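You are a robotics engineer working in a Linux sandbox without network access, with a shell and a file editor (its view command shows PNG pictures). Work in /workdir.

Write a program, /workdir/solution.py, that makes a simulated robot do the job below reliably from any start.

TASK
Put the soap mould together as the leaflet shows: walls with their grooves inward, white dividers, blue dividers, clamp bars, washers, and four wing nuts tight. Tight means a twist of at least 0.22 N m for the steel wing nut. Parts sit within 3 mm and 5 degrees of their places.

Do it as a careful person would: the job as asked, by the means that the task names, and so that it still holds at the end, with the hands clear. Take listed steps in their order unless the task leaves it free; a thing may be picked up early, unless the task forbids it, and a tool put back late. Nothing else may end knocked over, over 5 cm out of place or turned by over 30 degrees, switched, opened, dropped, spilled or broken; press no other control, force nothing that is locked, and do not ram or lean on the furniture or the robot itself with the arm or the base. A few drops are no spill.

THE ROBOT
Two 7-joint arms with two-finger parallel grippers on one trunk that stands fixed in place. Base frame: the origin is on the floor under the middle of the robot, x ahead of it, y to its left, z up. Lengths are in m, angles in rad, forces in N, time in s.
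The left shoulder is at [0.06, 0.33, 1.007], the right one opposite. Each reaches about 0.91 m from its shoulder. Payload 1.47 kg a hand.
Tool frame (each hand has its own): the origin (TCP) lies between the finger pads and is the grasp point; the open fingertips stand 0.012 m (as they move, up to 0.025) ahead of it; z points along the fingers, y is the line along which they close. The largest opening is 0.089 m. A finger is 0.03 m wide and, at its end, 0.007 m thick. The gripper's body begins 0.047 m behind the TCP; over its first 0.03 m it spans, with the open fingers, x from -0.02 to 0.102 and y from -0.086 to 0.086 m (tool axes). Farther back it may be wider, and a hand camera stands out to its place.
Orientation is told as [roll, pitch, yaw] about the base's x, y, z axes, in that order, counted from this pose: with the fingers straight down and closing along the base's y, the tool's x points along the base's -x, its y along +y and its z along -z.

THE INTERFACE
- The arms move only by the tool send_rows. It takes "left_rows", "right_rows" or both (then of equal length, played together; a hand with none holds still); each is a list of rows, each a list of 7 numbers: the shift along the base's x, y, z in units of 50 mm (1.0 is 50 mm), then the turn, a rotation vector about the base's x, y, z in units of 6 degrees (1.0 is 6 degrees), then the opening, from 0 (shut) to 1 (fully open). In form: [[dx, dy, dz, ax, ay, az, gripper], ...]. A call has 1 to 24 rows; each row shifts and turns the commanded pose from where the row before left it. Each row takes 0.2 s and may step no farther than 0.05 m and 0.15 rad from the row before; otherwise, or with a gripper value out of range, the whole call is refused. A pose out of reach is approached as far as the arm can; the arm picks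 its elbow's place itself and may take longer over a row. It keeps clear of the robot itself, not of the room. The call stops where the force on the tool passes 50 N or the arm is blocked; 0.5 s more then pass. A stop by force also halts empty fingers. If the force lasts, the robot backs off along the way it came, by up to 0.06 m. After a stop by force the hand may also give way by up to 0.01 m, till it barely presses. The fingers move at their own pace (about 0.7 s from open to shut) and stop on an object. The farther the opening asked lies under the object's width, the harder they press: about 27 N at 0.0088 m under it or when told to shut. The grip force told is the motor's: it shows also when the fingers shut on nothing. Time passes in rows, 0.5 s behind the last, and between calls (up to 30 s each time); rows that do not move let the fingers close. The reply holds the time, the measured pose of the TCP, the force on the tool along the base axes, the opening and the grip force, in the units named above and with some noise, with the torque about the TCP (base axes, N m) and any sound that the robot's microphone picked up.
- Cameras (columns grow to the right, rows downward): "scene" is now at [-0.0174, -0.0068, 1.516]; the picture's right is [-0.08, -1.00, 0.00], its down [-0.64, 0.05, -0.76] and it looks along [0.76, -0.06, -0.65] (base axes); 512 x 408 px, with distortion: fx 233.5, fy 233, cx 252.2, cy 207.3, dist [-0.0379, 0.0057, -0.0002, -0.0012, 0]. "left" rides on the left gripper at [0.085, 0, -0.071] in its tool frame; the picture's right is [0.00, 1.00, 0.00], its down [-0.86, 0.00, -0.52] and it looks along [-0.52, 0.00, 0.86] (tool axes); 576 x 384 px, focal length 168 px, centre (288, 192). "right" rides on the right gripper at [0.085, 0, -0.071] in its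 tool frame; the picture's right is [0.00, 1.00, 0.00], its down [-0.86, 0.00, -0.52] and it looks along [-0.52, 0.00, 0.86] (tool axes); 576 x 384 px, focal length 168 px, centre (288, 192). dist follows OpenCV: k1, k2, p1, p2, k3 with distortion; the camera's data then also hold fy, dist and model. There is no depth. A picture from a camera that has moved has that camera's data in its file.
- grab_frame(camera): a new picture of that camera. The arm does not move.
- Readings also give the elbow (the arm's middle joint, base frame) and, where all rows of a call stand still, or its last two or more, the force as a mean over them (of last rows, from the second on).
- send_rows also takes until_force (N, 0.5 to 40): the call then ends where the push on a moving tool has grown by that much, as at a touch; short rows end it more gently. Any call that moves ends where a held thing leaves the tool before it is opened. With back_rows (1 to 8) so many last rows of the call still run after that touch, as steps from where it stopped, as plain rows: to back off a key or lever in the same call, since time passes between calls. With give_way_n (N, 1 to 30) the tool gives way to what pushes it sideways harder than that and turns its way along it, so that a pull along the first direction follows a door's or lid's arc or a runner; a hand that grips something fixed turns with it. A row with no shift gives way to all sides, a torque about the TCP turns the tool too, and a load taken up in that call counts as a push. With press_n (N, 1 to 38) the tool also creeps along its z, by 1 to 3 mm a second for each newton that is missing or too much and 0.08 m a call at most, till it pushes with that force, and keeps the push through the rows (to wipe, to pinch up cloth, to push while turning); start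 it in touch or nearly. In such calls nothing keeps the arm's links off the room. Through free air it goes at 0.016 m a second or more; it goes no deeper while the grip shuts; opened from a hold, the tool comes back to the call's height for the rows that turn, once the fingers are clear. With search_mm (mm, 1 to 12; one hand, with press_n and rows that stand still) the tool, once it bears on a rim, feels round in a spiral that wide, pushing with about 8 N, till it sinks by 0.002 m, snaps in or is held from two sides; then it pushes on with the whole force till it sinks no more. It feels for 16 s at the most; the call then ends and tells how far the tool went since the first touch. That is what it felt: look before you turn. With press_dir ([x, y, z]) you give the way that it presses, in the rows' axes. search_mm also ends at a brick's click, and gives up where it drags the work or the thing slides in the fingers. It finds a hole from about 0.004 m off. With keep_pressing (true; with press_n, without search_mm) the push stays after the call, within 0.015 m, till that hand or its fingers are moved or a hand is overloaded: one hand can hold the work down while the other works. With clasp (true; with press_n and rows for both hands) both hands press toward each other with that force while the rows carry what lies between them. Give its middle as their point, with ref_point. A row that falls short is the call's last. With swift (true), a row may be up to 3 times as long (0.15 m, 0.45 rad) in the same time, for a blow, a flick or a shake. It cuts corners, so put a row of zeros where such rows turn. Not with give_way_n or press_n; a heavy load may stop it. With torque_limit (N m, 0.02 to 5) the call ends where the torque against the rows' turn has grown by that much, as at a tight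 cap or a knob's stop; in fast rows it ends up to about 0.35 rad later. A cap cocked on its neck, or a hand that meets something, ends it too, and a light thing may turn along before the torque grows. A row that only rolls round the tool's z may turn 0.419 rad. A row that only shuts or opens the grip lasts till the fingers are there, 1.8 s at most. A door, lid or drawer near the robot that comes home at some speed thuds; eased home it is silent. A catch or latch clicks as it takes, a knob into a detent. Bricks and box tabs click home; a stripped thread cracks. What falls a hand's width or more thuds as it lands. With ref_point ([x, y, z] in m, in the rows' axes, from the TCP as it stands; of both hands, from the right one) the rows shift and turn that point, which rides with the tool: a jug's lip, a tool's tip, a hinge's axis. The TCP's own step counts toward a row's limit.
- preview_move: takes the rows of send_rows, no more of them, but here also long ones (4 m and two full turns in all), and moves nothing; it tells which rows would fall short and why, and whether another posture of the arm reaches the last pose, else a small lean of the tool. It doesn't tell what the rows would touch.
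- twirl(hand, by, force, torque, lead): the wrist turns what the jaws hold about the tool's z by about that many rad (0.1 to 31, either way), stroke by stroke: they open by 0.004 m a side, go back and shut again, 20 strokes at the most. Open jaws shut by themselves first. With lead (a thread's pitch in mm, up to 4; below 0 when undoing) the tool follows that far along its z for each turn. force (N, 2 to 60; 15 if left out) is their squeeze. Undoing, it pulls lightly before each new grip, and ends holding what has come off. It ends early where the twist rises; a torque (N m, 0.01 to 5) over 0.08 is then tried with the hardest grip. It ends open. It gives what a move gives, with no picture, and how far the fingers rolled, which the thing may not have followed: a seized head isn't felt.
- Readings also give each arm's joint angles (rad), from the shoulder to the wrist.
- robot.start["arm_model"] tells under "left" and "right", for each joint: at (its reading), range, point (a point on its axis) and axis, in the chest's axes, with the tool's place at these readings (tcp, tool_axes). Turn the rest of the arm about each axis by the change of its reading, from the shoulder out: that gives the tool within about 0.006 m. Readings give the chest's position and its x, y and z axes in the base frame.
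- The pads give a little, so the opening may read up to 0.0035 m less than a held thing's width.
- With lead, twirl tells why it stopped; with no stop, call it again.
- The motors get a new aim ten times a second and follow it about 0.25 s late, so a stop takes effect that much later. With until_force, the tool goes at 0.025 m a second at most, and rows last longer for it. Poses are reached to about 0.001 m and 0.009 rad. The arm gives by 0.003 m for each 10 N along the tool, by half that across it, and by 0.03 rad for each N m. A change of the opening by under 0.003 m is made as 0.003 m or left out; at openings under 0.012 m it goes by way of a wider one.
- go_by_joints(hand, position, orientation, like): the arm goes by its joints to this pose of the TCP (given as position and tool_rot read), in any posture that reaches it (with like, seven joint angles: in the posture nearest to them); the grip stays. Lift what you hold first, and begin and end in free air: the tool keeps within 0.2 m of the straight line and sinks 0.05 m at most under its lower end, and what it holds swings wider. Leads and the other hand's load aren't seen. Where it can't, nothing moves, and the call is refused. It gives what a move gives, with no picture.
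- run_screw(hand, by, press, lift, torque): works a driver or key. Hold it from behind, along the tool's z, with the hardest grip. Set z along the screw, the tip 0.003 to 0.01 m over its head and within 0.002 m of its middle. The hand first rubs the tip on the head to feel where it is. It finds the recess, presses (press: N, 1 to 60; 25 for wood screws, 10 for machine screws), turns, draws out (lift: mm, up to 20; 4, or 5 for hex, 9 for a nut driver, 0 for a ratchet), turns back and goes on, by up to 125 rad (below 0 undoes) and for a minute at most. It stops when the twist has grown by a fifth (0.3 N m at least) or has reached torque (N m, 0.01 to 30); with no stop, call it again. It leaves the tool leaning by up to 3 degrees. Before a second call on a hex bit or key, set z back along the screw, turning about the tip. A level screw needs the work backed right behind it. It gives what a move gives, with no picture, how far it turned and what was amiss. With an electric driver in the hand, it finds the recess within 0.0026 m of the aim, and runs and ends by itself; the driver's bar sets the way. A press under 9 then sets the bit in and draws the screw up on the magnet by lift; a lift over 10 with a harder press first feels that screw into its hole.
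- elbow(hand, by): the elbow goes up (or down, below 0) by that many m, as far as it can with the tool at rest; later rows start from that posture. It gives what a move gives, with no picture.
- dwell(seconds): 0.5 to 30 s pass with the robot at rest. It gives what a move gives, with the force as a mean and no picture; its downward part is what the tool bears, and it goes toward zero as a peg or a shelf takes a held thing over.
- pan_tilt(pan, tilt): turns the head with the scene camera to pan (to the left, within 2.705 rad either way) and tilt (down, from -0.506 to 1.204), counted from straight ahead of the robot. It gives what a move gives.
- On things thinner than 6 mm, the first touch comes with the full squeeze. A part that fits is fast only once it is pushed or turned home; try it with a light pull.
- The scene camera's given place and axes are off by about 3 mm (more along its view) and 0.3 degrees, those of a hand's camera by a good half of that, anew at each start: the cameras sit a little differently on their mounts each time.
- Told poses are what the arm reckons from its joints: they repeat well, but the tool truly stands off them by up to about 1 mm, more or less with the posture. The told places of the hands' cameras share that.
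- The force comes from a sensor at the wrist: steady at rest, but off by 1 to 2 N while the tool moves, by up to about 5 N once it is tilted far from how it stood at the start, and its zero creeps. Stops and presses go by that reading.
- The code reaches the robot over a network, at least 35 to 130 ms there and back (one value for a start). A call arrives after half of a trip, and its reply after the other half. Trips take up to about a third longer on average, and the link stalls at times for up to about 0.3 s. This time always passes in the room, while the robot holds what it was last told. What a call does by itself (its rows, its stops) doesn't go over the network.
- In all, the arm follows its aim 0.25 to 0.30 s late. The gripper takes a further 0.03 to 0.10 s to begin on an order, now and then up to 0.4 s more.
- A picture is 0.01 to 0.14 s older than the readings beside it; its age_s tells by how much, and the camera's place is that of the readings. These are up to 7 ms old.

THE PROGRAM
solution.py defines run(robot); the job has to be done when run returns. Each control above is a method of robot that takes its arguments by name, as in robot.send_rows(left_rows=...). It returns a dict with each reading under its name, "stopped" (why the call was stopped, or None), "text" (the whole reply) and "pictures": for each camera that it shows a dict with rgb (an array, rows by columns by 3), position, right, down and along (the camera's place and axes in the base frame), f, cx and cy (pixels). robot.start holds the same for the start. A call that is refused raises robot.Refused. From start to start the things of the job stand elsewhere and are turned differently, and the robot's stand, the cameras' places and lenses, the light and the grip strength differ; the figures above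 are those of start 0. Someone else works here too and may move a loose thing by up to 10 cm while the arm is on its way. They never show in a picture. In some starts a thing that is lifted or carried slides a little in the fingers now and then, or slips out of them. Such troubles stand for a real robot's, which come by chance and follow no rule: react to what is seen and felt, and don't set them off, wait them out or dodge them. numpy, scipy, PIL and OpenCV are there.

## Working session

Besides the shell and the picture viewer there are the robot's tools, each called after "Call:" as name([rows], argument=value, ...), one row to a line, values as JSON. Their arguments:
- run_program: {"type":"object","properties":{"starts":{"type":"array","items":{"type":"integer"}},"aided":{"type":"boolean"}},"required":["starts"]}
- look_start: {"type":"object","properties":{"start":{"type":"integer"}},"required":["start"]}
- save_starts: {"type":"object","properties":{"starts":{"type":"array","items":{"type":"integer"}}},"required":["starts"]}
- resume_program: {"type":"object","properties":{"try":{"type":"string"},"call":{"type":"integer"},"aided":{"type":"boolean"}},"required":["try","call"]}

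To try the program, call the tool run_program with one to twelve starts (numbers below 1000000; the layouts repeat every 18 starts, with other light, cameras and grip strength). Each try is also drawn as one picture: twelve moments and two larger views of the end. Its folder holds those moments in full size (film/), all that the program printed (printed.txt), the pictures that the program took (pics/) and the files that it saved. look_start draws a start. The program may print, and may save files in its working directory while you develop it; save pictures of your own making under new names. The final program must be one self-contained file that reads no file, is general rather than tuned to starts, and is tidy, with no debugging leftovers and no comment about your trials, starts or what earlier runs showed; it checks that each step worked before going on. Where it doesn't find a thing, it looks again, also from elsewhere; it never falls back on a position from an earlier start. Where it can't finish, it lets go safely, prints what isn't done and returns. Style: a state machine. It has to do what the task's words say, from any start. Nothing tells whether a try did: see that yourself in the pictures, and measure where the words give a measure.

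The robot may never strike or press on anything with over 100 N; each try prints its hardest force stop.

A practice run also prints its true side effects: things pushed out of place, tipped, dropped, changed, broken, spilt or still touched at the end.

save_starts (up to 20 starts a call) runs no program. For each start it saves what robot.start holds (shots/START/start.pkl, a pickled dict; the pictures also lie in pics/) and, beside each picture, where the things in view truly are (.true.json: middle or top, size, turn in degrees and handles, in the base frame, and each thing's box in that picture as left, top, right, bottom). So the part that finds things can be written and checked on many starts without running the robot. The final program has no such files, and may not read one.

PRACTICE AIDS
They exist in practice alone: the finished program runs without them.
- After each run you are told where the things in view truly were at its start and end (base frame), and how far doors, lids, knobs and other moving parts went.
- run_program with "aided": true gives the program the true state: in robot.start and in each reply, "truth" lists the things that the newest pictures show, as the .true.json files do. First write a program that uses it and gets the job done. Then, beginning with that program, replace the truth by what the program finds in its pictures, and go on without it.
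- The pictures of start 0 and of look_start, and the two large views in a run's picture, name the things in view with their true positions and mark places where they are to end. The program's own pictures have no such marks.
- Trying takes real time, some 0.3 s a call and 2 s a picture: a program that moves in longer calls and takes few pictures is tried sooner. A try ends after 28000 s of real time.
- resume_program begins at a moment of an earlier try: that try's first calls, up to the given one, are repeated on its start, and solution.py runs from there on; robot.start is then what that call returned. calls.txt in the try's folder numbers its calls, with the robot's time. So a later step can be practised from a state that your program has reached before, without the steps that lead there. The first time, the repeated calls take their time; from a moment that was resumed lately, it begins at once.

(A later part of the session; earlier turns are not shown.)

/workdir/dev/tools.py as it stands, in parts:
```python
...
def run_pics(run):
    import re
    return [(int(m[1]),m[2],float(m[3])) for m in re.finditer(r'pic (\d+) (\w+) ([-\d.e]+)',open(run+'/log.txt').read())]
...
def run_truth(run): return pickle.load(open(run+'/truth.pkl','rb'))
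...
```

View /tmp/o.png

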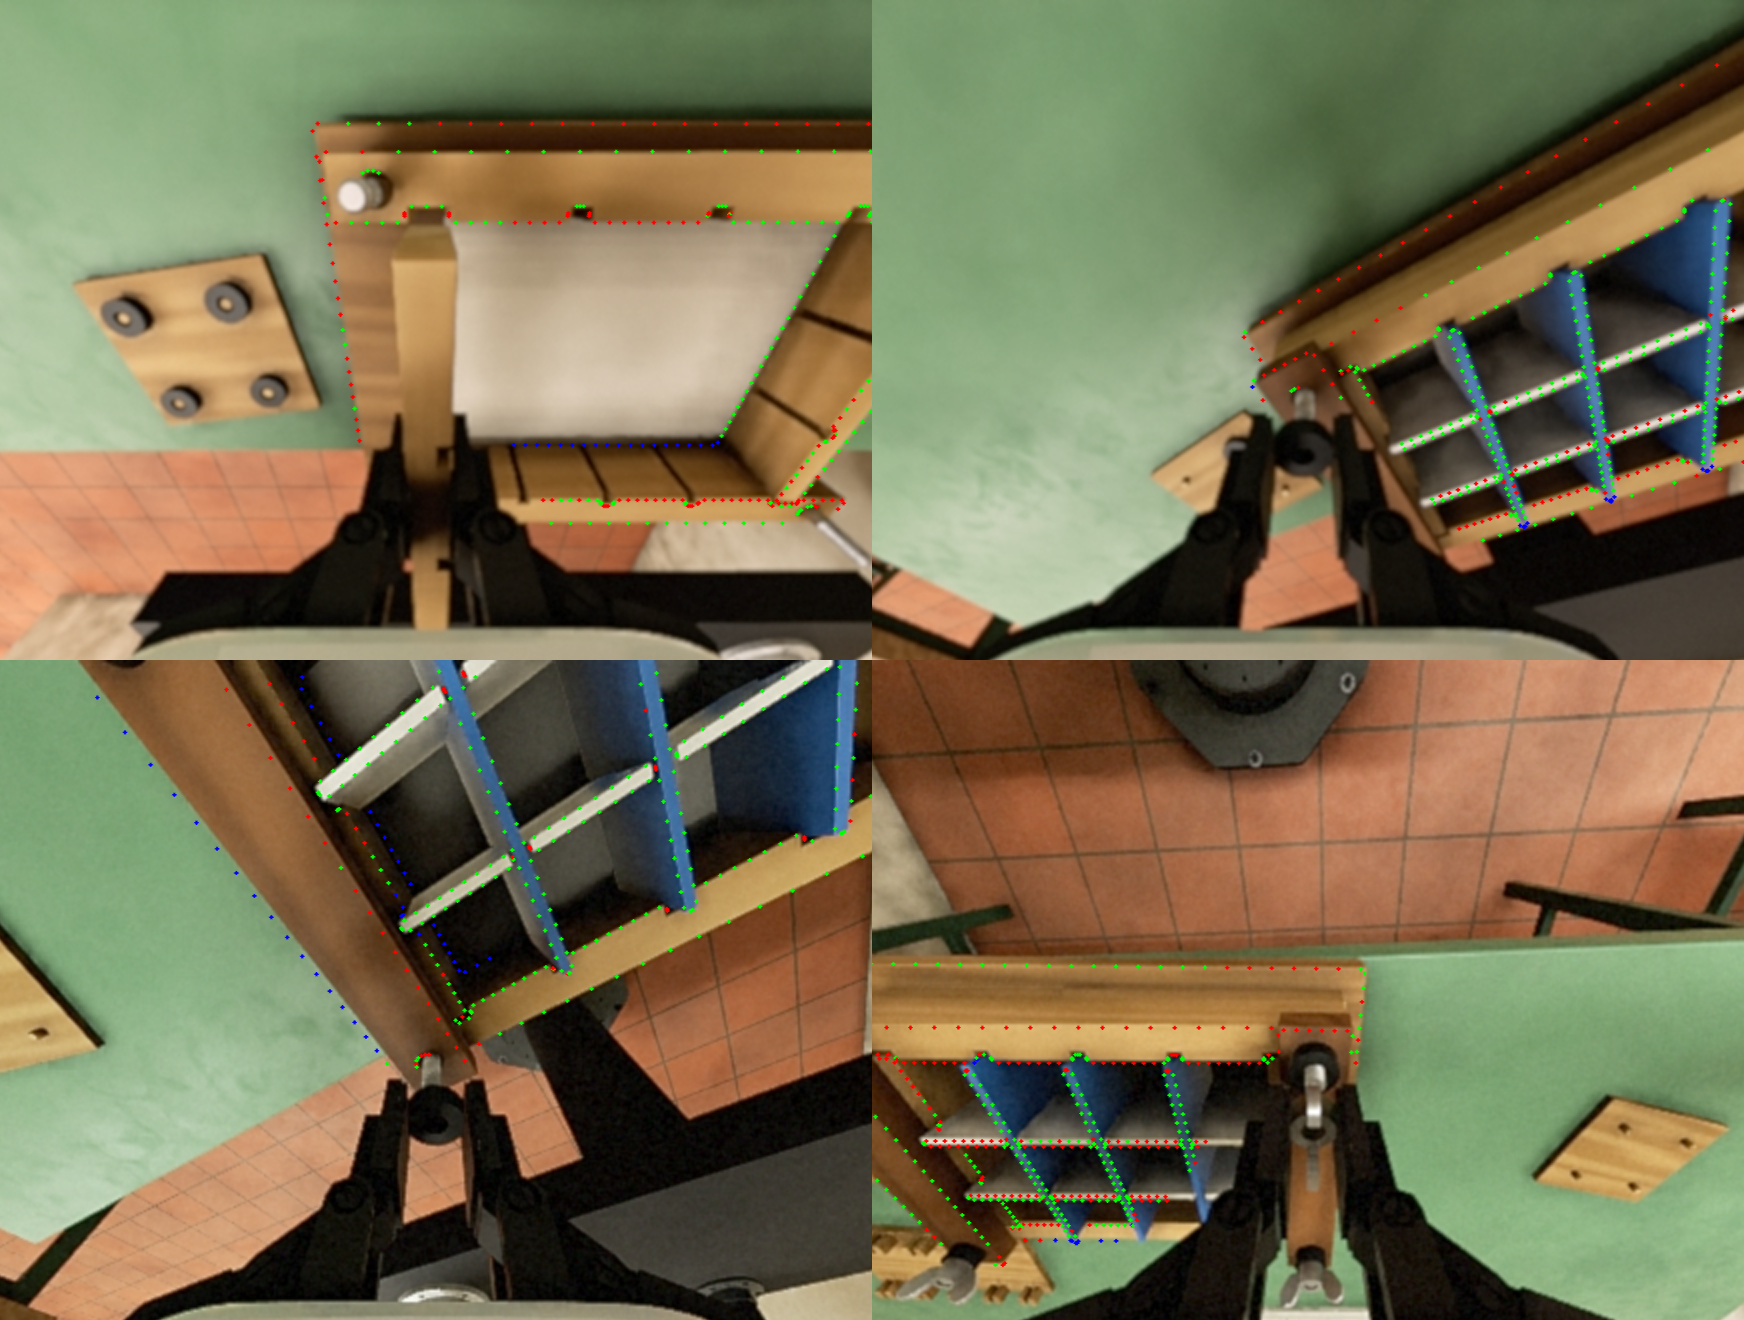

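```bash
cd /workdir && sed -n '/^\[2[5-9][0-9] /p' runs/020_start57/log.txt | grep -v "pic \|STATE" | cut -c1-160 | head -36; cat > /tmp/a.py <<'E'
exec(open('/workdir/dev/tools.py').read())
run='runs/020_start57'
P=[p for p in run_pics(run) if 255<p[0]<300]; print(P)
T=run_truth(run)
for c,_,_ in P: print(c,[(t['centre'],t['yaw'],t['tilt']) for t in T[c][0] if 'blue' in t['name']])
E
python /tmp/a.py
```

```text
[256 495s] mould (528.4,-10.4,740.0 -90.36) moved <0.0,0.2,0.0 r 0.0,0.0,-0.02>  m=0.84 n=1160
[256 495s]   seated middle blue divider <-1.3,-0.8,-0.1 r -0.0,0.0,-0.03>  m=0.94 n=108
[256 495s] pick blue divider (744.8,-343.7,748.0 177.13) right grip <0.0,0.0,49.0 r 0.0,180.0,0.00> to (528.7,37.6,759.6 179.64) 1.4 0.017
[258 499s]   seen <0.6,-0.7,0.0 r 0.0,0.0,-0.10>  m=0.92 n=54
[260 501s]   seen <0.0,0.1,0.0 r 0.0,0.0,-0.01>  m=0.91 n=54
[262 504s]   gripped 0.0039 <0.2,-0.5,0.5 r -0.2,-0.1,0.20> [0.1, 0.5, -0.1]
[265 511s] mould (528.3,-10.5,740.0 -90.38) moved <0.1,-0.1,0.0 r 0.0,0.0,-0.01>  m=0.85 n=588
[266 512s]   hover <0.4,0.4,76.0 r 0.1,0.2,0.04> [0.0, 0.7, -0.6]
[267 514s]   down stopped in row 8 (right hand): the force on the tool changed by as much as was asked; the commanded pose now lies on the row's line, as far al
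[269 516s]   hover <2.5,0.3,68.9 r 0.3,0.3,0.04> [0.2, 0.5, -0.5]
[270 518s]   down stopped in row 7 (right hand): the force on the tool changed by as much as was asked; the commanded pose now lies on the row's line, as far al
[272 519s]   hover <-1.4,0.3,65.6 r 0.1,-0.1,-0.02> [0.1, 0.6, -0.6]
[273 521s]   down stopped in row 7 (right hand): the force on the tool changed by as much as was asked; the commanded pose now lies on the row's line, as far al
[275 523s]   hover <2.0,1.7,57.7 r 0.1,0.3,0.04> [0.0, 1.0, -0.4]
[276 525s]   down stopped in row 6 (right hand): the force on the tool changed by as much as was asked; the commanded pose now lies on the row's line, as far al
[278 526s]   hover <-0.1,-1.0,57.7 r 0.5,0.2,-0.08> [0.1, 0.6, -0.6]
[279 528s]   down stopped in row 5 (right hand): the force on the tool changed by as much as was asked; the commanded pose now lies on the row's line, as far al
[281 530s]   hover <0.6,1.1,57.1 r -0.2,-0.3,-0.02> [0.1, 0.7, -0.6]
[282 531s]   down stopped in row 5 (right hand): the force on the tool changed by as much as was asked; the commanded pose now lies on the row's line, as far al
[284 533s]   hover <1.9,-1.3,56.7 r 0.2,-0.3,-0.03> [0.4, 0.5, -0.6]
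[285 534s]   down stopped in row 5 (right hand): the force on the tool changed by as much as was asked; the commanded pose now lies on the row's line, as far al
[287 536s]   hover <4.2,0.3,57.5 r -0.2,-0.3,0.27> [-0.1, 0.6, -0.3]
[288 538s]   down stopped in row 5 (right hand): the force on the tool changed by as much as was asked; the commanded pose now lies on the row's line, as far al
[290 539s]   hover <-2.0,0.3,57.6 r -0.1,-0.3,0.27> [-0.1, 0.1, -0.4]
[291 541s]   down stopped in row 6 (right hand): the force on the tool changed by as much as was asked; the commanded pose now lies on the row's line, as far al
[291 541s] TROUBLE the left blue divider does not go in
[293 549s]   set down stopped in row 10 (right hand): the force on the tool changed by as much as was asked; the commanded pose now lies on the row's line, as f
[296 552s]   seen <4.3,-0.7,0.0 r 0.0,0.0,0.27>  m=0.92 n=54
[(256, 'right', 0.0601), (258, 'right', 0.0429), (260, 'right', 0.0168), (265, 'right', 0.0039), (296, 'right', 0.0168)]
256 [([0.745, -0.344, 0.775], -3.0, 0), ([0.531, -0.011, 0.787], 0.0, 0), ([0.737, -0.424, 0.775], -3.0, 0)]
258 [([0.745, -0.344, 0.775], -3.0, 0), ([0.531, -0.011, 0.787], 0.0, 0), ([0.737, -0.424, 0.775], -3.0, 0)]
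260 [([0.745, -0.344, 0.775], -3.0, 0), ([0.531, -0.011, 0.787], 0.0, 0), ([0.737, -0.424, 0.775], -3.0, 0)]
265 [([0.519, 0.038, 0.842], 0.0, 0), ([0.531, -0.011, 0.787], 0.0, 0), ([0.737, -0.423, 0.775], -3.0, 0)]
296 [([0.74, -0.343, 0.775], -3.0, 0), ([0.53, -0.011, 0.788], 0.0, 1), ([0.737, -0.423, 0.775], -3.0, 0)]
```

```bash
cd /workdir && wc -l src/*.py dev/*.py && cat src/10_head.py src/20_arm.py
```

```text
   54 src/10_head.py
  195 src/20_arm.py
   69 src/30_shapes.py
  170 src/40_view.py
  145 src/50_find.py
  175 src/60_plan.py
  571 src/70_job.py
   28 dev/c1.py
   47 dev/e1.py
   32 dev/e2.py
   79 dev/e3.py
   38 dev/e4.py
   59 dev/hooks.py
   48 dev/lib0.py
   23 dev/n1.py
   29 dev/n2.py
    2 dev/sub.py
   68 dev/tools.py
   31 dev/vis.py
 1863 total
import contextlib
import itertools

import cv2
import numpy as np
from scipy import ndimage
from scipy.optimize import linear_sum_assignment
from scipy.spatial.transform import Rotation

MM = 0.001
DEG = np.pi / 180
UP = np.array([0.0, 0.0, 1.0])


class Trouble(Exception):
    """A step did not work; the state machine looks again and tries anew."""


def wrap(angle, period=2 * np.pi):
    return (angle + period / 2) % period - period / 2


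def turn(vector):
    return Rotation.from_rotvec(np.asarray(vector, float)).as_matrix()


def frame(position, rotation=np.eye(3)):
    pose = np.eye(4)
    pose[:3, :3], pose[:3, 3] = rotation, position
    return pose


def flat(x, y, z, yaw=0.0):
    return frame((x, y, z), turn(UP * yaw))


def raised(pose, by):
    return flat(0, 0, by) @ pose


def apply(pose, points):
    return np.asarray(points, float) @ pose[:3, :3].T + pose[:3, 3]


def inverse(pose):
    return frame(-pose[:3, :3].T @ pose[:3, 3], pose[:3, :3].T)


def heading(pose):
    return np.arctan2(pose[1, 0], pose[0, 0])


def rotation_between(start, end):
    return Rotation.from_matrix(end[:3, :3] @ start[:3, :3].T).as_rotvec()


# --------------------------------------------------------------------------- arms

POINTING_DOWN = np.diag([-1.0, 1.0, -1.0])
FULL_OPENING = 0.089
FINGERTIP = 0.025               # how far the nearly shut fingers stand ahead of the TCP
SHOULDER = {"left": np.array([0.06, 0.33, 1.007]), "right": np.array([0.06, -0.33, 1.007])}
WRIST_REACH = 0.649             # shoulder to wrist, stretched
WRIST_BACK, WRIST_ASIDE = 0.247, 0.076
SPARE_REACH = 0.007


def tool(position, yaw, lean=0.0):
    """A tool pose. The camera is on the side yaw + 180 degrees; lean raises that side."""
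    return frame(position, turn(UP * yaw) @ turn((0, lean, 0)) @ POINTING_DOWN)


def tool_yaw(pose):
    return np.arctan2(-pose[0, 1], pose[1, 1])


class Link:
    """The robot and its newest readings."""

    def __init__(self, robot):
        self.robot = robot
        self.readings = robot.start
        self.count = CALL0  #DEV

    def call(self, control, **arguments):
        self.count += 1  #DEV
        try:
            reply = getattr(self.robot, control)(**arguments)
        except self.robot.Refused as refusal:
            raise Trouble(f"{control} was refused: {refusal}") from None
        trace(self, control, arguments, reply)  #DEV
        if "left_position" in reply:
            self.readings = reply
        return reply


class Arm:
    """One arm, moved by absolute tool poses."""

    def __init__(self, link, side):
        self.link, self.side = link, side
        self.outward = 1 if side == "left" else -1
        self.aim = self.pose
        self.opening = self.width

    def reading(self, name):
        return self.link.readings[f"{self.side}_{name}"]

    @property
    def pose(self):
        rotation = Rotation.from_euler("xyz", self.reading("tool_rot")).as_matrix()
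        return frame(self.reading("position"), rotation @ POINTING_DOWN)

    @property
    def position(self):
        return np.array(self.reading("position"))

    @property
    def width(self):
        return self.reading("width")

    @property
    def force(self):
        return np.array(self.reading("contact_force"))

    def spare_reach(self, pose):
        """How far the arm is from being stretched at this pose."""
        axis = pose[:3, 2]
        span = pose[:3, 3] - WRIST_BACK * axis - SHOULDER[self.side]
        along = span @ axis
        across = np.linalg.norm(span - along * axis) - WRIST_ASIDE
        return WRIST_REACH - np.hypot(along, across)

    def wrist_angle(self, pose):
        """The last joint's place at this pose, from 0 to 2 pi; both ends are out of its range."""
        span = pose[:3, 3] - WRIST_BACK * pose[:3, 2] - SHOULDER[self.side]
        return (tool_yaw(pose) - np.arctan2(span[1], span[0])) % (2 * np.pi)

    def yaw_change(self, goal):
        """The turn to the goal's yaw that keeps the last joint within its range."""
        now = np.pi + self.outward * self.reading("joint angles")[6]
        rough = self.wrist_angle(goal) - now
        return rough + wrap(tool_yaw(goal) - tool_yaw(self.aim) - rough)

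    def within_reach(self, pose):
        """The pose, drawn toward the shoulder as far as is needed to reach it."""
        inward = (SHOULDER[self.side] - pose[:3, 3]) * (1, 1, 0)
        while self.spare_reach(pose) < SPARE_REACH:
            pose = frame(pose[:3, 3] + 0.005 * inward, pose[:3, :3])
        return pose

    def path(self, goal, step, swing=0.14, spin=None, start=None):
        """Poses from the start, or the present aim, to the goal, a row apart."""
        start = self.aim if start is None else start
        spin = self.yaw_change(goal) if spin is None else spin
        shift = goal[:3, 3] - start[:3, 3]
        tilt = Rotation.from_matrix(start[:3, :3].T @ turn(-UP * spin) @ goal[:3, :3]).as_rotvec()
        count = int(np.ceil(max(1, np.linalg.norm(shift) / step, np.hypot(spin, np.linalg.norm(tilt)) / swing)))
        return [frame(start[:3, 3] + shift * part, turn(UP * spin * part) @ start[:3, :3] @ turn(tilt * part))
                for part in np.arange(1, count + 1) / count]

    def arch(self, goal, height, step=0.04):
        """A path that rises to a height, crosses over and comes down on the goal."""
        rise, fall = (self.within_reach(raised(pose, max(0.0, height - pose[2, 3]))) for pose in (self.aim, goal))
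        poses = self.path(rise, step, spin=0.0) if self.aim[2, 3] < height else []
        poses += self.path(fall, step, start=poses[-1] if poses else None)
        return poses + self.path(goal, 0.6 * step, spin=0.0, start=fall)

    def rows(self, poses):
        rows = []
        for before, after in zip([self.aim] + poses, poses):
            shift, rotation = after[:3, 3] - before[:3, 3], rotation_between(before, after)
            rows.append([*map(float, shift / 0.05), *map(float, rotation / (6 * DEG)),
                         float(np.clip(self.opening / FULL_OPENING, 0, 1))])
        return rows

    def move(self, goal, step=0.04, swing=0.14, spin=None, **stops):
        """Go straight to a pose. Returns why the arm stopped early, or None."""
        return follow({self: self.path(goal, step, swing, spin)}, **stops)

    def trim(self, goal, step, **stops):
        """Go to a pose close by."""
        return self.move(goal, step, spin=wrap(tool_yaw(goal) - tool_yaw(self.aim)), **stops)

    def spin(self, angle, swing, **stops):
        return self.move(frame(self.aim[:3, 3], turn(UP * angle) @ self.aim[:3, :3]), swing=swing, spin=angle, **stops)

    def twist_holds(self, least):
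        """Whether the clockwise twist on the tool is at least so much, as the median of several readings."""
        twists = [self.reading("ft_torque")[2]]
        while len(twists) < 5 and np.median(twists) > 0.8 * least:
            self.link.call("dwell", seconds=0.5)
            twists.append(self.reading("ft_torque")[2])
        note("      ", twists) if len(twists) > 1 else None  #DEV
        return np.median(twists) >= least

    def shift(self, by, step=0.02, **stops):
        goal = frame(self.aim[:3, 3] + by, self.aim[:3, :3])
        return self.move(goal, step, spin=0.0, **stops)

    def travel(self, goal, height, step=0.04):
        """Go to a pose through free air."""
        stopped = follow({self: self.arch(goal, height, step)})
        if stopped:
            raise Trouble(f"the {self.side} arm stopped on its way: {stopped}")

    def untwist(self):
        """Bring the elbow back on top, as a twisted shoulder runs into its stop on a long reach."""
        if abs(self.reading("joint angles")[2]) > 0.6:
            pose = self.within_reach(raised(self.aim, max(0.0, 0.95 - self.aim[2, 3])))
            self.move(pose, spin=0.0)
            x, y, _ = pose[:3, 3] - SHOULDER[self.side]
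            like = [-self.outward * np.arctan2(y, x), 0.3, 0, 2, 0, 0.9, self.outward * (self.wrist_angle(pose) - np.pi)]
            orientation = Rotation.from_matrix(pose[:3, :3] @ POINTING_DOWN).as_euler("xyz")
            before = self.reading("joint angles")  #DEV
            self.link.call("go_by_joints", hand=self.side, position=pose[:3, 3].tolist(), orientation=orientation.tolist(),
                           like=list(map(float, like)))
            note("untwist", self.side, before, self.reading("joint angles"), brief(inverse(pose) @ self.pose))  #DEV

    def grip(self, opening):
        self.opening = opening
        follow({self: [self.aim]})
        return self.width

    def anchor(self):
        """In free air the measured pose scatters about the true aim by half a servo step."""
        pose = self.pose
        offset = np.clip(0.7 * (self.aim[:3, 3] - pose[:3, 3]), -0.6 * MM, 0.6 * MM)
        twist = np.clip(0.7 * rotation_between(pose, self.aim), -0.005, 0.005)
        self.aim = frame(pose[:3, 3] + offset, turn(twist) @ pose[:3, :3])


def follow(paths, **stops):
    """Play the arms' paths together. Returns why they stopped early, or None."""
    length = max(map(len, paths.values()))
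    paths = {arm: poses + poses[-1:] * (length - len(poses)) for arm, poses in paths.items()}
    link = next(iter(paths)).link
    for first in range(0, length, 24):
        pieces = {arm: poses[first:first + 24] for arm, poses in paths.items()}
        reply = link.call("send_rows", **{f"{arm.side}_rows": arm.rows(poses) for arm, poses in pieces.items()}, **stops)
        stopped = reply["stopped"] or ("out of reach" if "out of reach" in reply["text"] else None)
        for arm, poses in pieces.items():
            moved = np.linalg.norm(poses[-1][:3, 3] - arm.aim[:3, 3]) > 0.02
            arm.aim = arm.pose if stopped else poses[-1]
            if moved and not stops:
                arm.anchor()
        if stopped:
            return stopped
    return None
```

```bash
cd /workdir && cat src/30_shapes.py src/40_view.py
```

```text
# --------------------------------------------------------------------------- the parts' shapes

TABLE = 0.74
BOARD_TOP = TABLE + 8 * MM      # the rack's floor and the boards that carry washers and nuts
BASE_HEIGHT, STUD_HEIGHT = 19.6 * MM, 99 * MM
STUDS = [(118, 80), (-118, 80), (118, -80), (-118, -80)]


def rectangle(length, width, middle=0.0, notches=(), depth=0.0):
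    """Corners, anticlockwise; notches (place, width) are cut into the +y side."""
    left, right, side = middle - length / 2, middle + length / 2, width / 2
    corners = [(left, -side), (right, -side), (right, side)]
    for place, gap in sorted(notches, reverse=True):
        corners += [(place + gap / 2, side), (place + gap / 2, side - depth),
                    (place - gap / 2, side - depth), (place - gap / 2, side)]
    return corners + [(left, side)]


def outline(corners, z, tone=0):
    """Points on the rim of a level face, as rows (x, y, z, outward x, outward y, tone), in mm."""
    rows = []
    for start, end in zip(np.array(corners, float), np.roll(corners, -1, axis=0)):
        length = np.linalg.norm(end - start)
        along = (end - start) / length
        margin = min(2.5, 0.4 * length)
        for distance in np.linspace(margin, length - margin, int(np.clip(length / 5, 3, 24))):
            rows.append([*(start + along * distance), z, along[1], -along[0], tone])
    return rows


def circle(x, y, z, diameter, hole=False, tone=0, angles=range(0, 360, 20)):
    side = -1 if hole else 1
    return [[x + c * diameter / 2, y + s * diameter / 2, z, side * c, side * s, tone]
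            for c, s in ((np.cos(angle * DEG), np.sin(angle * DEG)) for angle in angles)]


class Shape:
    """A kind of part: its size, the rims of its upper faces and the boxes that it fills."""

    def __init__(self, name, size, rims, colours, boxes=None):
        self.name, self.size, self.colours = name, np.array(size) * MM, colours
        self.small = size[0] < 50
        rims = np.array(rims, float)
        self.points = rims[:, :3] * MM
        self.outward = np.pad(rims[:, 3:5], ((0, 0), (0, 1)))
        self.tones = rims[:, 5].astype(int)
        self.boxes = np.array(boxes or [((0, 0, size[2] / 2), size)], float) * MM


BASE = Shape("base", (296, 208, 18.6), outline(rectangle(296, 208), 18.6) + outline(rectangle(187.7, 139.4), 19, tone=1),
             ("wood", "white"), [((0, 0, 9.3), (296, 208, 18.6))] + [((x, y, 58.5), (8, 8, 81)) for x, y in STUDS])
LONG_WALL = Shape("long wall", (268, 20, 45),
                  outline(rectangle(268, 20.2, 0, [(100, 15.2), (48, 7.3), (0, 7.3), (-48, 7.3), (-100, 15.2)], 5), 45)
                  + circle(118, 0, 45, 10.4, hole=True) + circle(-118, 0, 45, 10.4, hole=True), ("wood",))
SHORT_WALL = Shape("short wall", (148, 12, 45), outline(rectangle(146.2, 12.3, 0, [(24, 7.2), (-24, 7.2)], 4), 45), ("wood",))
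WHITE_DIVIDER = Shape("white divider", (194, 4, 55),
                      [row for length, middle in ((46.2, -74.3), (41.8, -24), (41.8, 24), (46.2, 74.3))
                       for row in outline(rectangle(length, 4.3, middle), 55)], ("white",))
BLUE_DIVIDER = Shape("blue divider", (148, 4, 55), outline(rectangle(148.2, 4.3), 55), ("blue",))
BAR = Shape("clamp bar", (196, 32, 14.5), outline(rectangle(196, 32), 14.5)
            + circle(80, 0, 14.5, 10.5, hole=True) + circle(-80, 0, 14.5, 10.5, hole=True), ("wood",))
WASHER = Shape("washer", (22, 22, 9), [row for z in (0, 9) for row in circle(0, 0, z, 21.3, angles=range(0, 360, 10))], ("black",))
NUT = Shape("wing nut", (40, 16, 22), circle(0, 0, 10.6, 16.2, angles=[a + b for a in (0, 180) for b in range(30, 151, 10)])
            + circle(0, 0, 10.6, 7.4, hole=True), ("steel",),
            [((0, 0, 5.3), (14, 14, 10.6)), ((15, 0, 13), (8, 1.5, 16)), ((-15, 0, 13), (8, 1.5, 16))])
BOARD = Shape("board", (112, 98, 8), outline(rectangle(112, 98), 8), ("wood",))
WING_CRESTS = np.array([(end * x, 0, z) for x, z in ((10, 16), (12, 19), (14, 21), (16, 22), (18, 21)) for end in (1, -1)]) * MM


# --------------------------------------------------------------------------- pictures

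# One finger's outline in the hand camera, (pixels from the middle column, row), for four openings.
FINGER_OUTLINES = {
    0.000: [(0, 209), (10, 209), (23, 229), (37, 268), (78, 306), (142, 323), (160, 384), (0, 384), (0, 290), (0, 235)],
    0.040: [(33, 209), (44, 209), (57, 229), (84, 268), (130, 304), (188, 330), (228, 384), (38, 384), (34, 290), (28, 235)],
    0.062: [(48, 213), (61, 213), (73, 230), (102, 268), (150, 302), (195, 333), (252, 384), (75, 384), (55, 296), (44, 240)],
    0.089: [(75, 221), (87, 221), (97, 232), (124, 268), (170, 300), (218, 335), (262, 384), (110, 384), (88, 312), (66, 251)]}
HAND_OUTLINE = [(0, 316), (115, 316), (170, 340), (225, 384), (0, 384)]


def hand_mask(opening, shape, margin=5):
    outlines = np.array(list(FINGER_OUTLINES.values()), float)
    finger = np.apply_along_axis(lambda values: np.interp(opening, list(FINGER_OUTLINES), values), 0, outlines)
    mask = np.zeros(shape, np.uint8)
    for corners, side in itertools.product((finger, np.array(HAND_OUTLINE)), (1, -1)):
        cv2.fillPoly(mask, [np.int32(corners * (side, 1) + (shape[1] / 2, 0))], 1)
    return cv2.dilate(mask, np.ones((2 * margin + 1,) * 2, np.uint8)) > 0


class View:
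    """A picture of a hand camera, with the camera's place."""

    def __init__(self, picture, opening, side, correction):
        self.side = side
        self.image = cv2.GaussianBlur(np.asarray(picture["rgb"], np.float32), (0, 0), 0.5)
        axes = np.array([picture["right"], picture["down"], picture["along"]]).T
        self.told = frame(picture["position"], Rotation.from_matrix(axes).as_matrix())
        self.pose = self.told @ correction
        self.focal, self.centre = picture["f"], np.array([picture["cx"], picture["cy"]]) - 0.5
        self.clear = np.float32(~hand_mask(opening, self.image.shape[:2]))
        self.clear[:2], self.clear[-2:], self.clear[:, :2], self.clear[:, -2:] = 0, 0, 0, 0

    def project(self, points):
        local = apply(inverse(self.pose), points)
        return local[..., :2] / np.maximum(local[..., 2:], 1e-4) * self.focal + self.centre

    def sample(self, pixels, image=None):
        """The image's values at a table of pixels."""
        pixels = np.clip(pixels, -9, 9999).astype(np.float32)
        return cv2.remap(self.image if image is None else image, pixels[..., 0], pixels[..., 1], cv2.INTER_LINEAR)

    def sees(self, points, solids):
        """Which points lie neither behind the hand nor behind one of the (shape, pose) solids."""
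        seen = self.sample(self.project(points)[None], self.clear)[0] > 0.99
        for shape, pose in solids:
            into = inverse(pose)
            ends = apply(into, points)
            rays = apply(into, self.pose[:3, 3]) - ends
            rays /= np.linalg.norm(rays, axis=1, keepdims=True)
            rays[np.abs(rays) < 1e-9] = 1e-9
            for middle, size in shape.boxes:
                reach = size / 2 + (1.0 * MM, 1.0 * MM, 0.0)
                near, far = (middle - reach - ends) / rays, (middle + reach - ends) / rays
                enter, leave = np.minimum(near, far).max(axis=1), np.maximum(near, far).min(axis=1)
                seen &= (leave < enter) | (leave < 2 * MM)
        return seen


# --------------------------------------------------------------------------- fitting a shape to edges

PROFILE_STEP = 0.25
GOOD_FIT = 0.5
RESTING = np.array([4 * MM, 4 * MM, 0, 0, 0, 3 * DEG])      # how far a pose may be off, in the part's own axes


def nudge(change):
    return frame(change[:3], turn(change[3:]))


class Rim:
    """A shape's visible rim points in one view, and the edge strength across the rim at each."""

    def __init__(self, view, shape, pose, solids, reach):
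        if shape is WASHER:     # so dark that only its silhouette shows: the top's far half and the foot's near half
            facing = np.sum(shape.outward * (apply(inverse(pose), view.pose[:3, 3]) - shape.points), axis=1) > 0
            shown = facing == (shape.points[:, 2] == 0)
        else:
            shown, solids = True, [*solids, (shape, pose)]
        self.index = np.flatnonzero(shown & view.sees(apply(pose, shape.points), solids))
        points, outward = shape.points[self.index], shape.outward[self.index]
        self.offsets = np.arange(-reach, reach + 0.01, PROFILE_STEP)
        self.strength, self.slope, self.hue = np.zeros((0, len(self.offsets))), np.zeros((0, 6)), np.zeros(0)
        if not len(points):
            return

        def moved(by):
            return (view.project(apply(pose, points + 1e-5 * by)) - self.pixels) / 1e-5

        self.pixels = view.project(apply(pose, points))
        normal = moved(np.cross(UP, outward))[:, ::-1] * (1, -1)
        normal *= np.sign(np.sum(normal * moved(outward), axis=1, keepdims=True)) / np.linalg.norm(normal, axis=1, keepdims=True)
        gradient = np.stack([np.sum(normal * moved(axis), axis=1) for axis in np.eye(3)], axis=1)
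        self.normal, self.slope = normal, np.hstack([gradient, np.cross(points, gradient)])

        def colours(offsets):
            return view.sample(self.pixels[:, None] + offsets[None, :, None] * normal[:, None])

        own = view.sample(view.project(apply(pose, points - 2 * MM * outward))[None])[0]
        self.hue = np.zeros(len(own))
        for tone in np.unique(shape.tones[self.index]):
            group = shape.tones[self.index] == tone
            self.hue[group] = likeness(own[group], shape.colours[tone])
            own[group] = 0 if shape is WASHER else np.median(own[group], axis=0)
        inner = np.linalg.norm(colours(self.offsets - 1.5) - own[:, None], axis=2)
        outer = np.linalg.norm(colours(self.offsets + 1.5) - own[:, None], axis=2)
        self.contrast = np.linalg.norm(colours(self.offsets + 0.6) - colours(self.offsets - 0.6), axis=2)
        leaves_face = np.clip(0.5 + (outer - inner) / (outer + inner + 10), 0, 1)
        self.strength = leaves_face * self.contrast / (self.contrast + 15)

    def edges(self, spread):
        """Each point's offset to its likeliest edge, in pixels, and how sure that edge is."""
        if not len(self.strength):
            return np.zeros(0), np.zeros(0)
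        before, here, after = self.contrast[:, :-2], self.contrast[:, 1:-1], self.contrast[:, 2:]
        merit = ((here >= before) & (here > after)) * self.strength[:, 1:-1]
        best = np.argmax(merit * np.exp(-0.5 * (self.offsets[1:-1] / spread) ** 2), axis=1)
        pick = (np.arange(len(best)), best)
        bend = np.minimum(before[pick] + after[pick] - 2 * here[pick], -1e-6)
        fraction = np.clip(0.5 * (before[pick] - after[pick]) / bend, -0.5, 0.5)
        return self.offsets[best + 1] + fraction * PROFILE_STEP, merit[pick]


def best_shift(rims, slack):
    """Search the level shifts and turns within the slack for the one that meets most edges."""
    slope, strength = np.vstack([rim.slope for rim in rims]), np.vstack([rim.strength for rim in rims])
    steps = np.linspace(-1, 1, 11)
    trials = np.array([(x, y, 0, 0, 0, yaw) for x in steps for y in steps for yaw in steps])
    scores = -0.01 * np.sum(trials ** 2, axis=1)
    strength = np.pad(ndimage.gaussian_filter1d(strength, 2, axis=1), ((0, 0), (1, 1)))
    for direction in (slope[:, 0] ** 2 > slope[:, 1] ** 2, slope[:, 0] ** 2 <= slope[:, 1] ** 2):
        columns = np.rint((trials * slack) @ slope[direction].T / PROFILE_STEP).astype(int) + strength.shape[1] // 2
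        found = strength[np.flatnonzero(direction), np.clip(columns, 0, strength.shape[1] - 1)]
        scores += found.sum(axis=1) / (direction.sum() + 0.1 * len(slope) + 1)
    return trials[np.argmax(scores)] * slack


class Fit:
    """A shape's pose as its rims show it. quality: the share of the visible rim that lies on edges."""

    def __init__(self, views, shape, pose, solids=(), slack=RESTING, search=True):
        def look(reach):
            return [Rim(view, shape, pose, solids, reach) for view in views]

        guess, free = pose, slack > 0
        if search:
            pose = pose @ nudge(best_shift(look(10), slack))
        for spread in (2.0, 1.2, 0.8, 0.6, 0.6):
            self.rims = look(4)
            offsets, sureness = np.hstack([rim.edges(spread) for rim in self.rims])
            slope = np.vstack([rim.slope for rim in self.rims])[:, free]
            weights = sureness / (1 + (offsets / spread) ** 2) ** 2
            drift = np.r_[apply(inverse(guess), pose[:3, 3]), guess[:3, :3].T @ rotation_between(guess, pose)]
            information = slope.T @ (weights[:, None] * slope) + np.diag(slack[free] ** -2)
            change = np.zeros(6)
            change[free] = np.linalg.solve(information, slope.T @ (weights * offsets) - drift[free] / slack[free] ** 2)
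            pose = pose @ nudge(change)
        on_edge = (np.abs(offsets) < 0.9) & (sureness > 0.25) & (np.hstack([rim.hue for rim in self.rims]) > 0.3)
        index = np.hstack([rim.index for rim in self.rims])
        endwise = np.abs(shape.outward[index, 0]) > 0.7
        self.pose, self.count = pose, len(offsets)
        groups = [index >= 0] if shape.small else [endwise, ~endwise]
        self.shares = [on_edge[group].sum() / (group.sum() + 1) for group in groups]
        self.cover = len(np.unique(index)) / min(len(shape.points), 300)
        self.merit = np.mean(self.shares) * min(1.0, 0.5 + self.cover)
        self.good = self.merit > GOOD_FIT
        self.doubt = np.zeros(6)
        self.doubt[free] = np.sqrt(np.diag(np.linalg.inv(information)))
```

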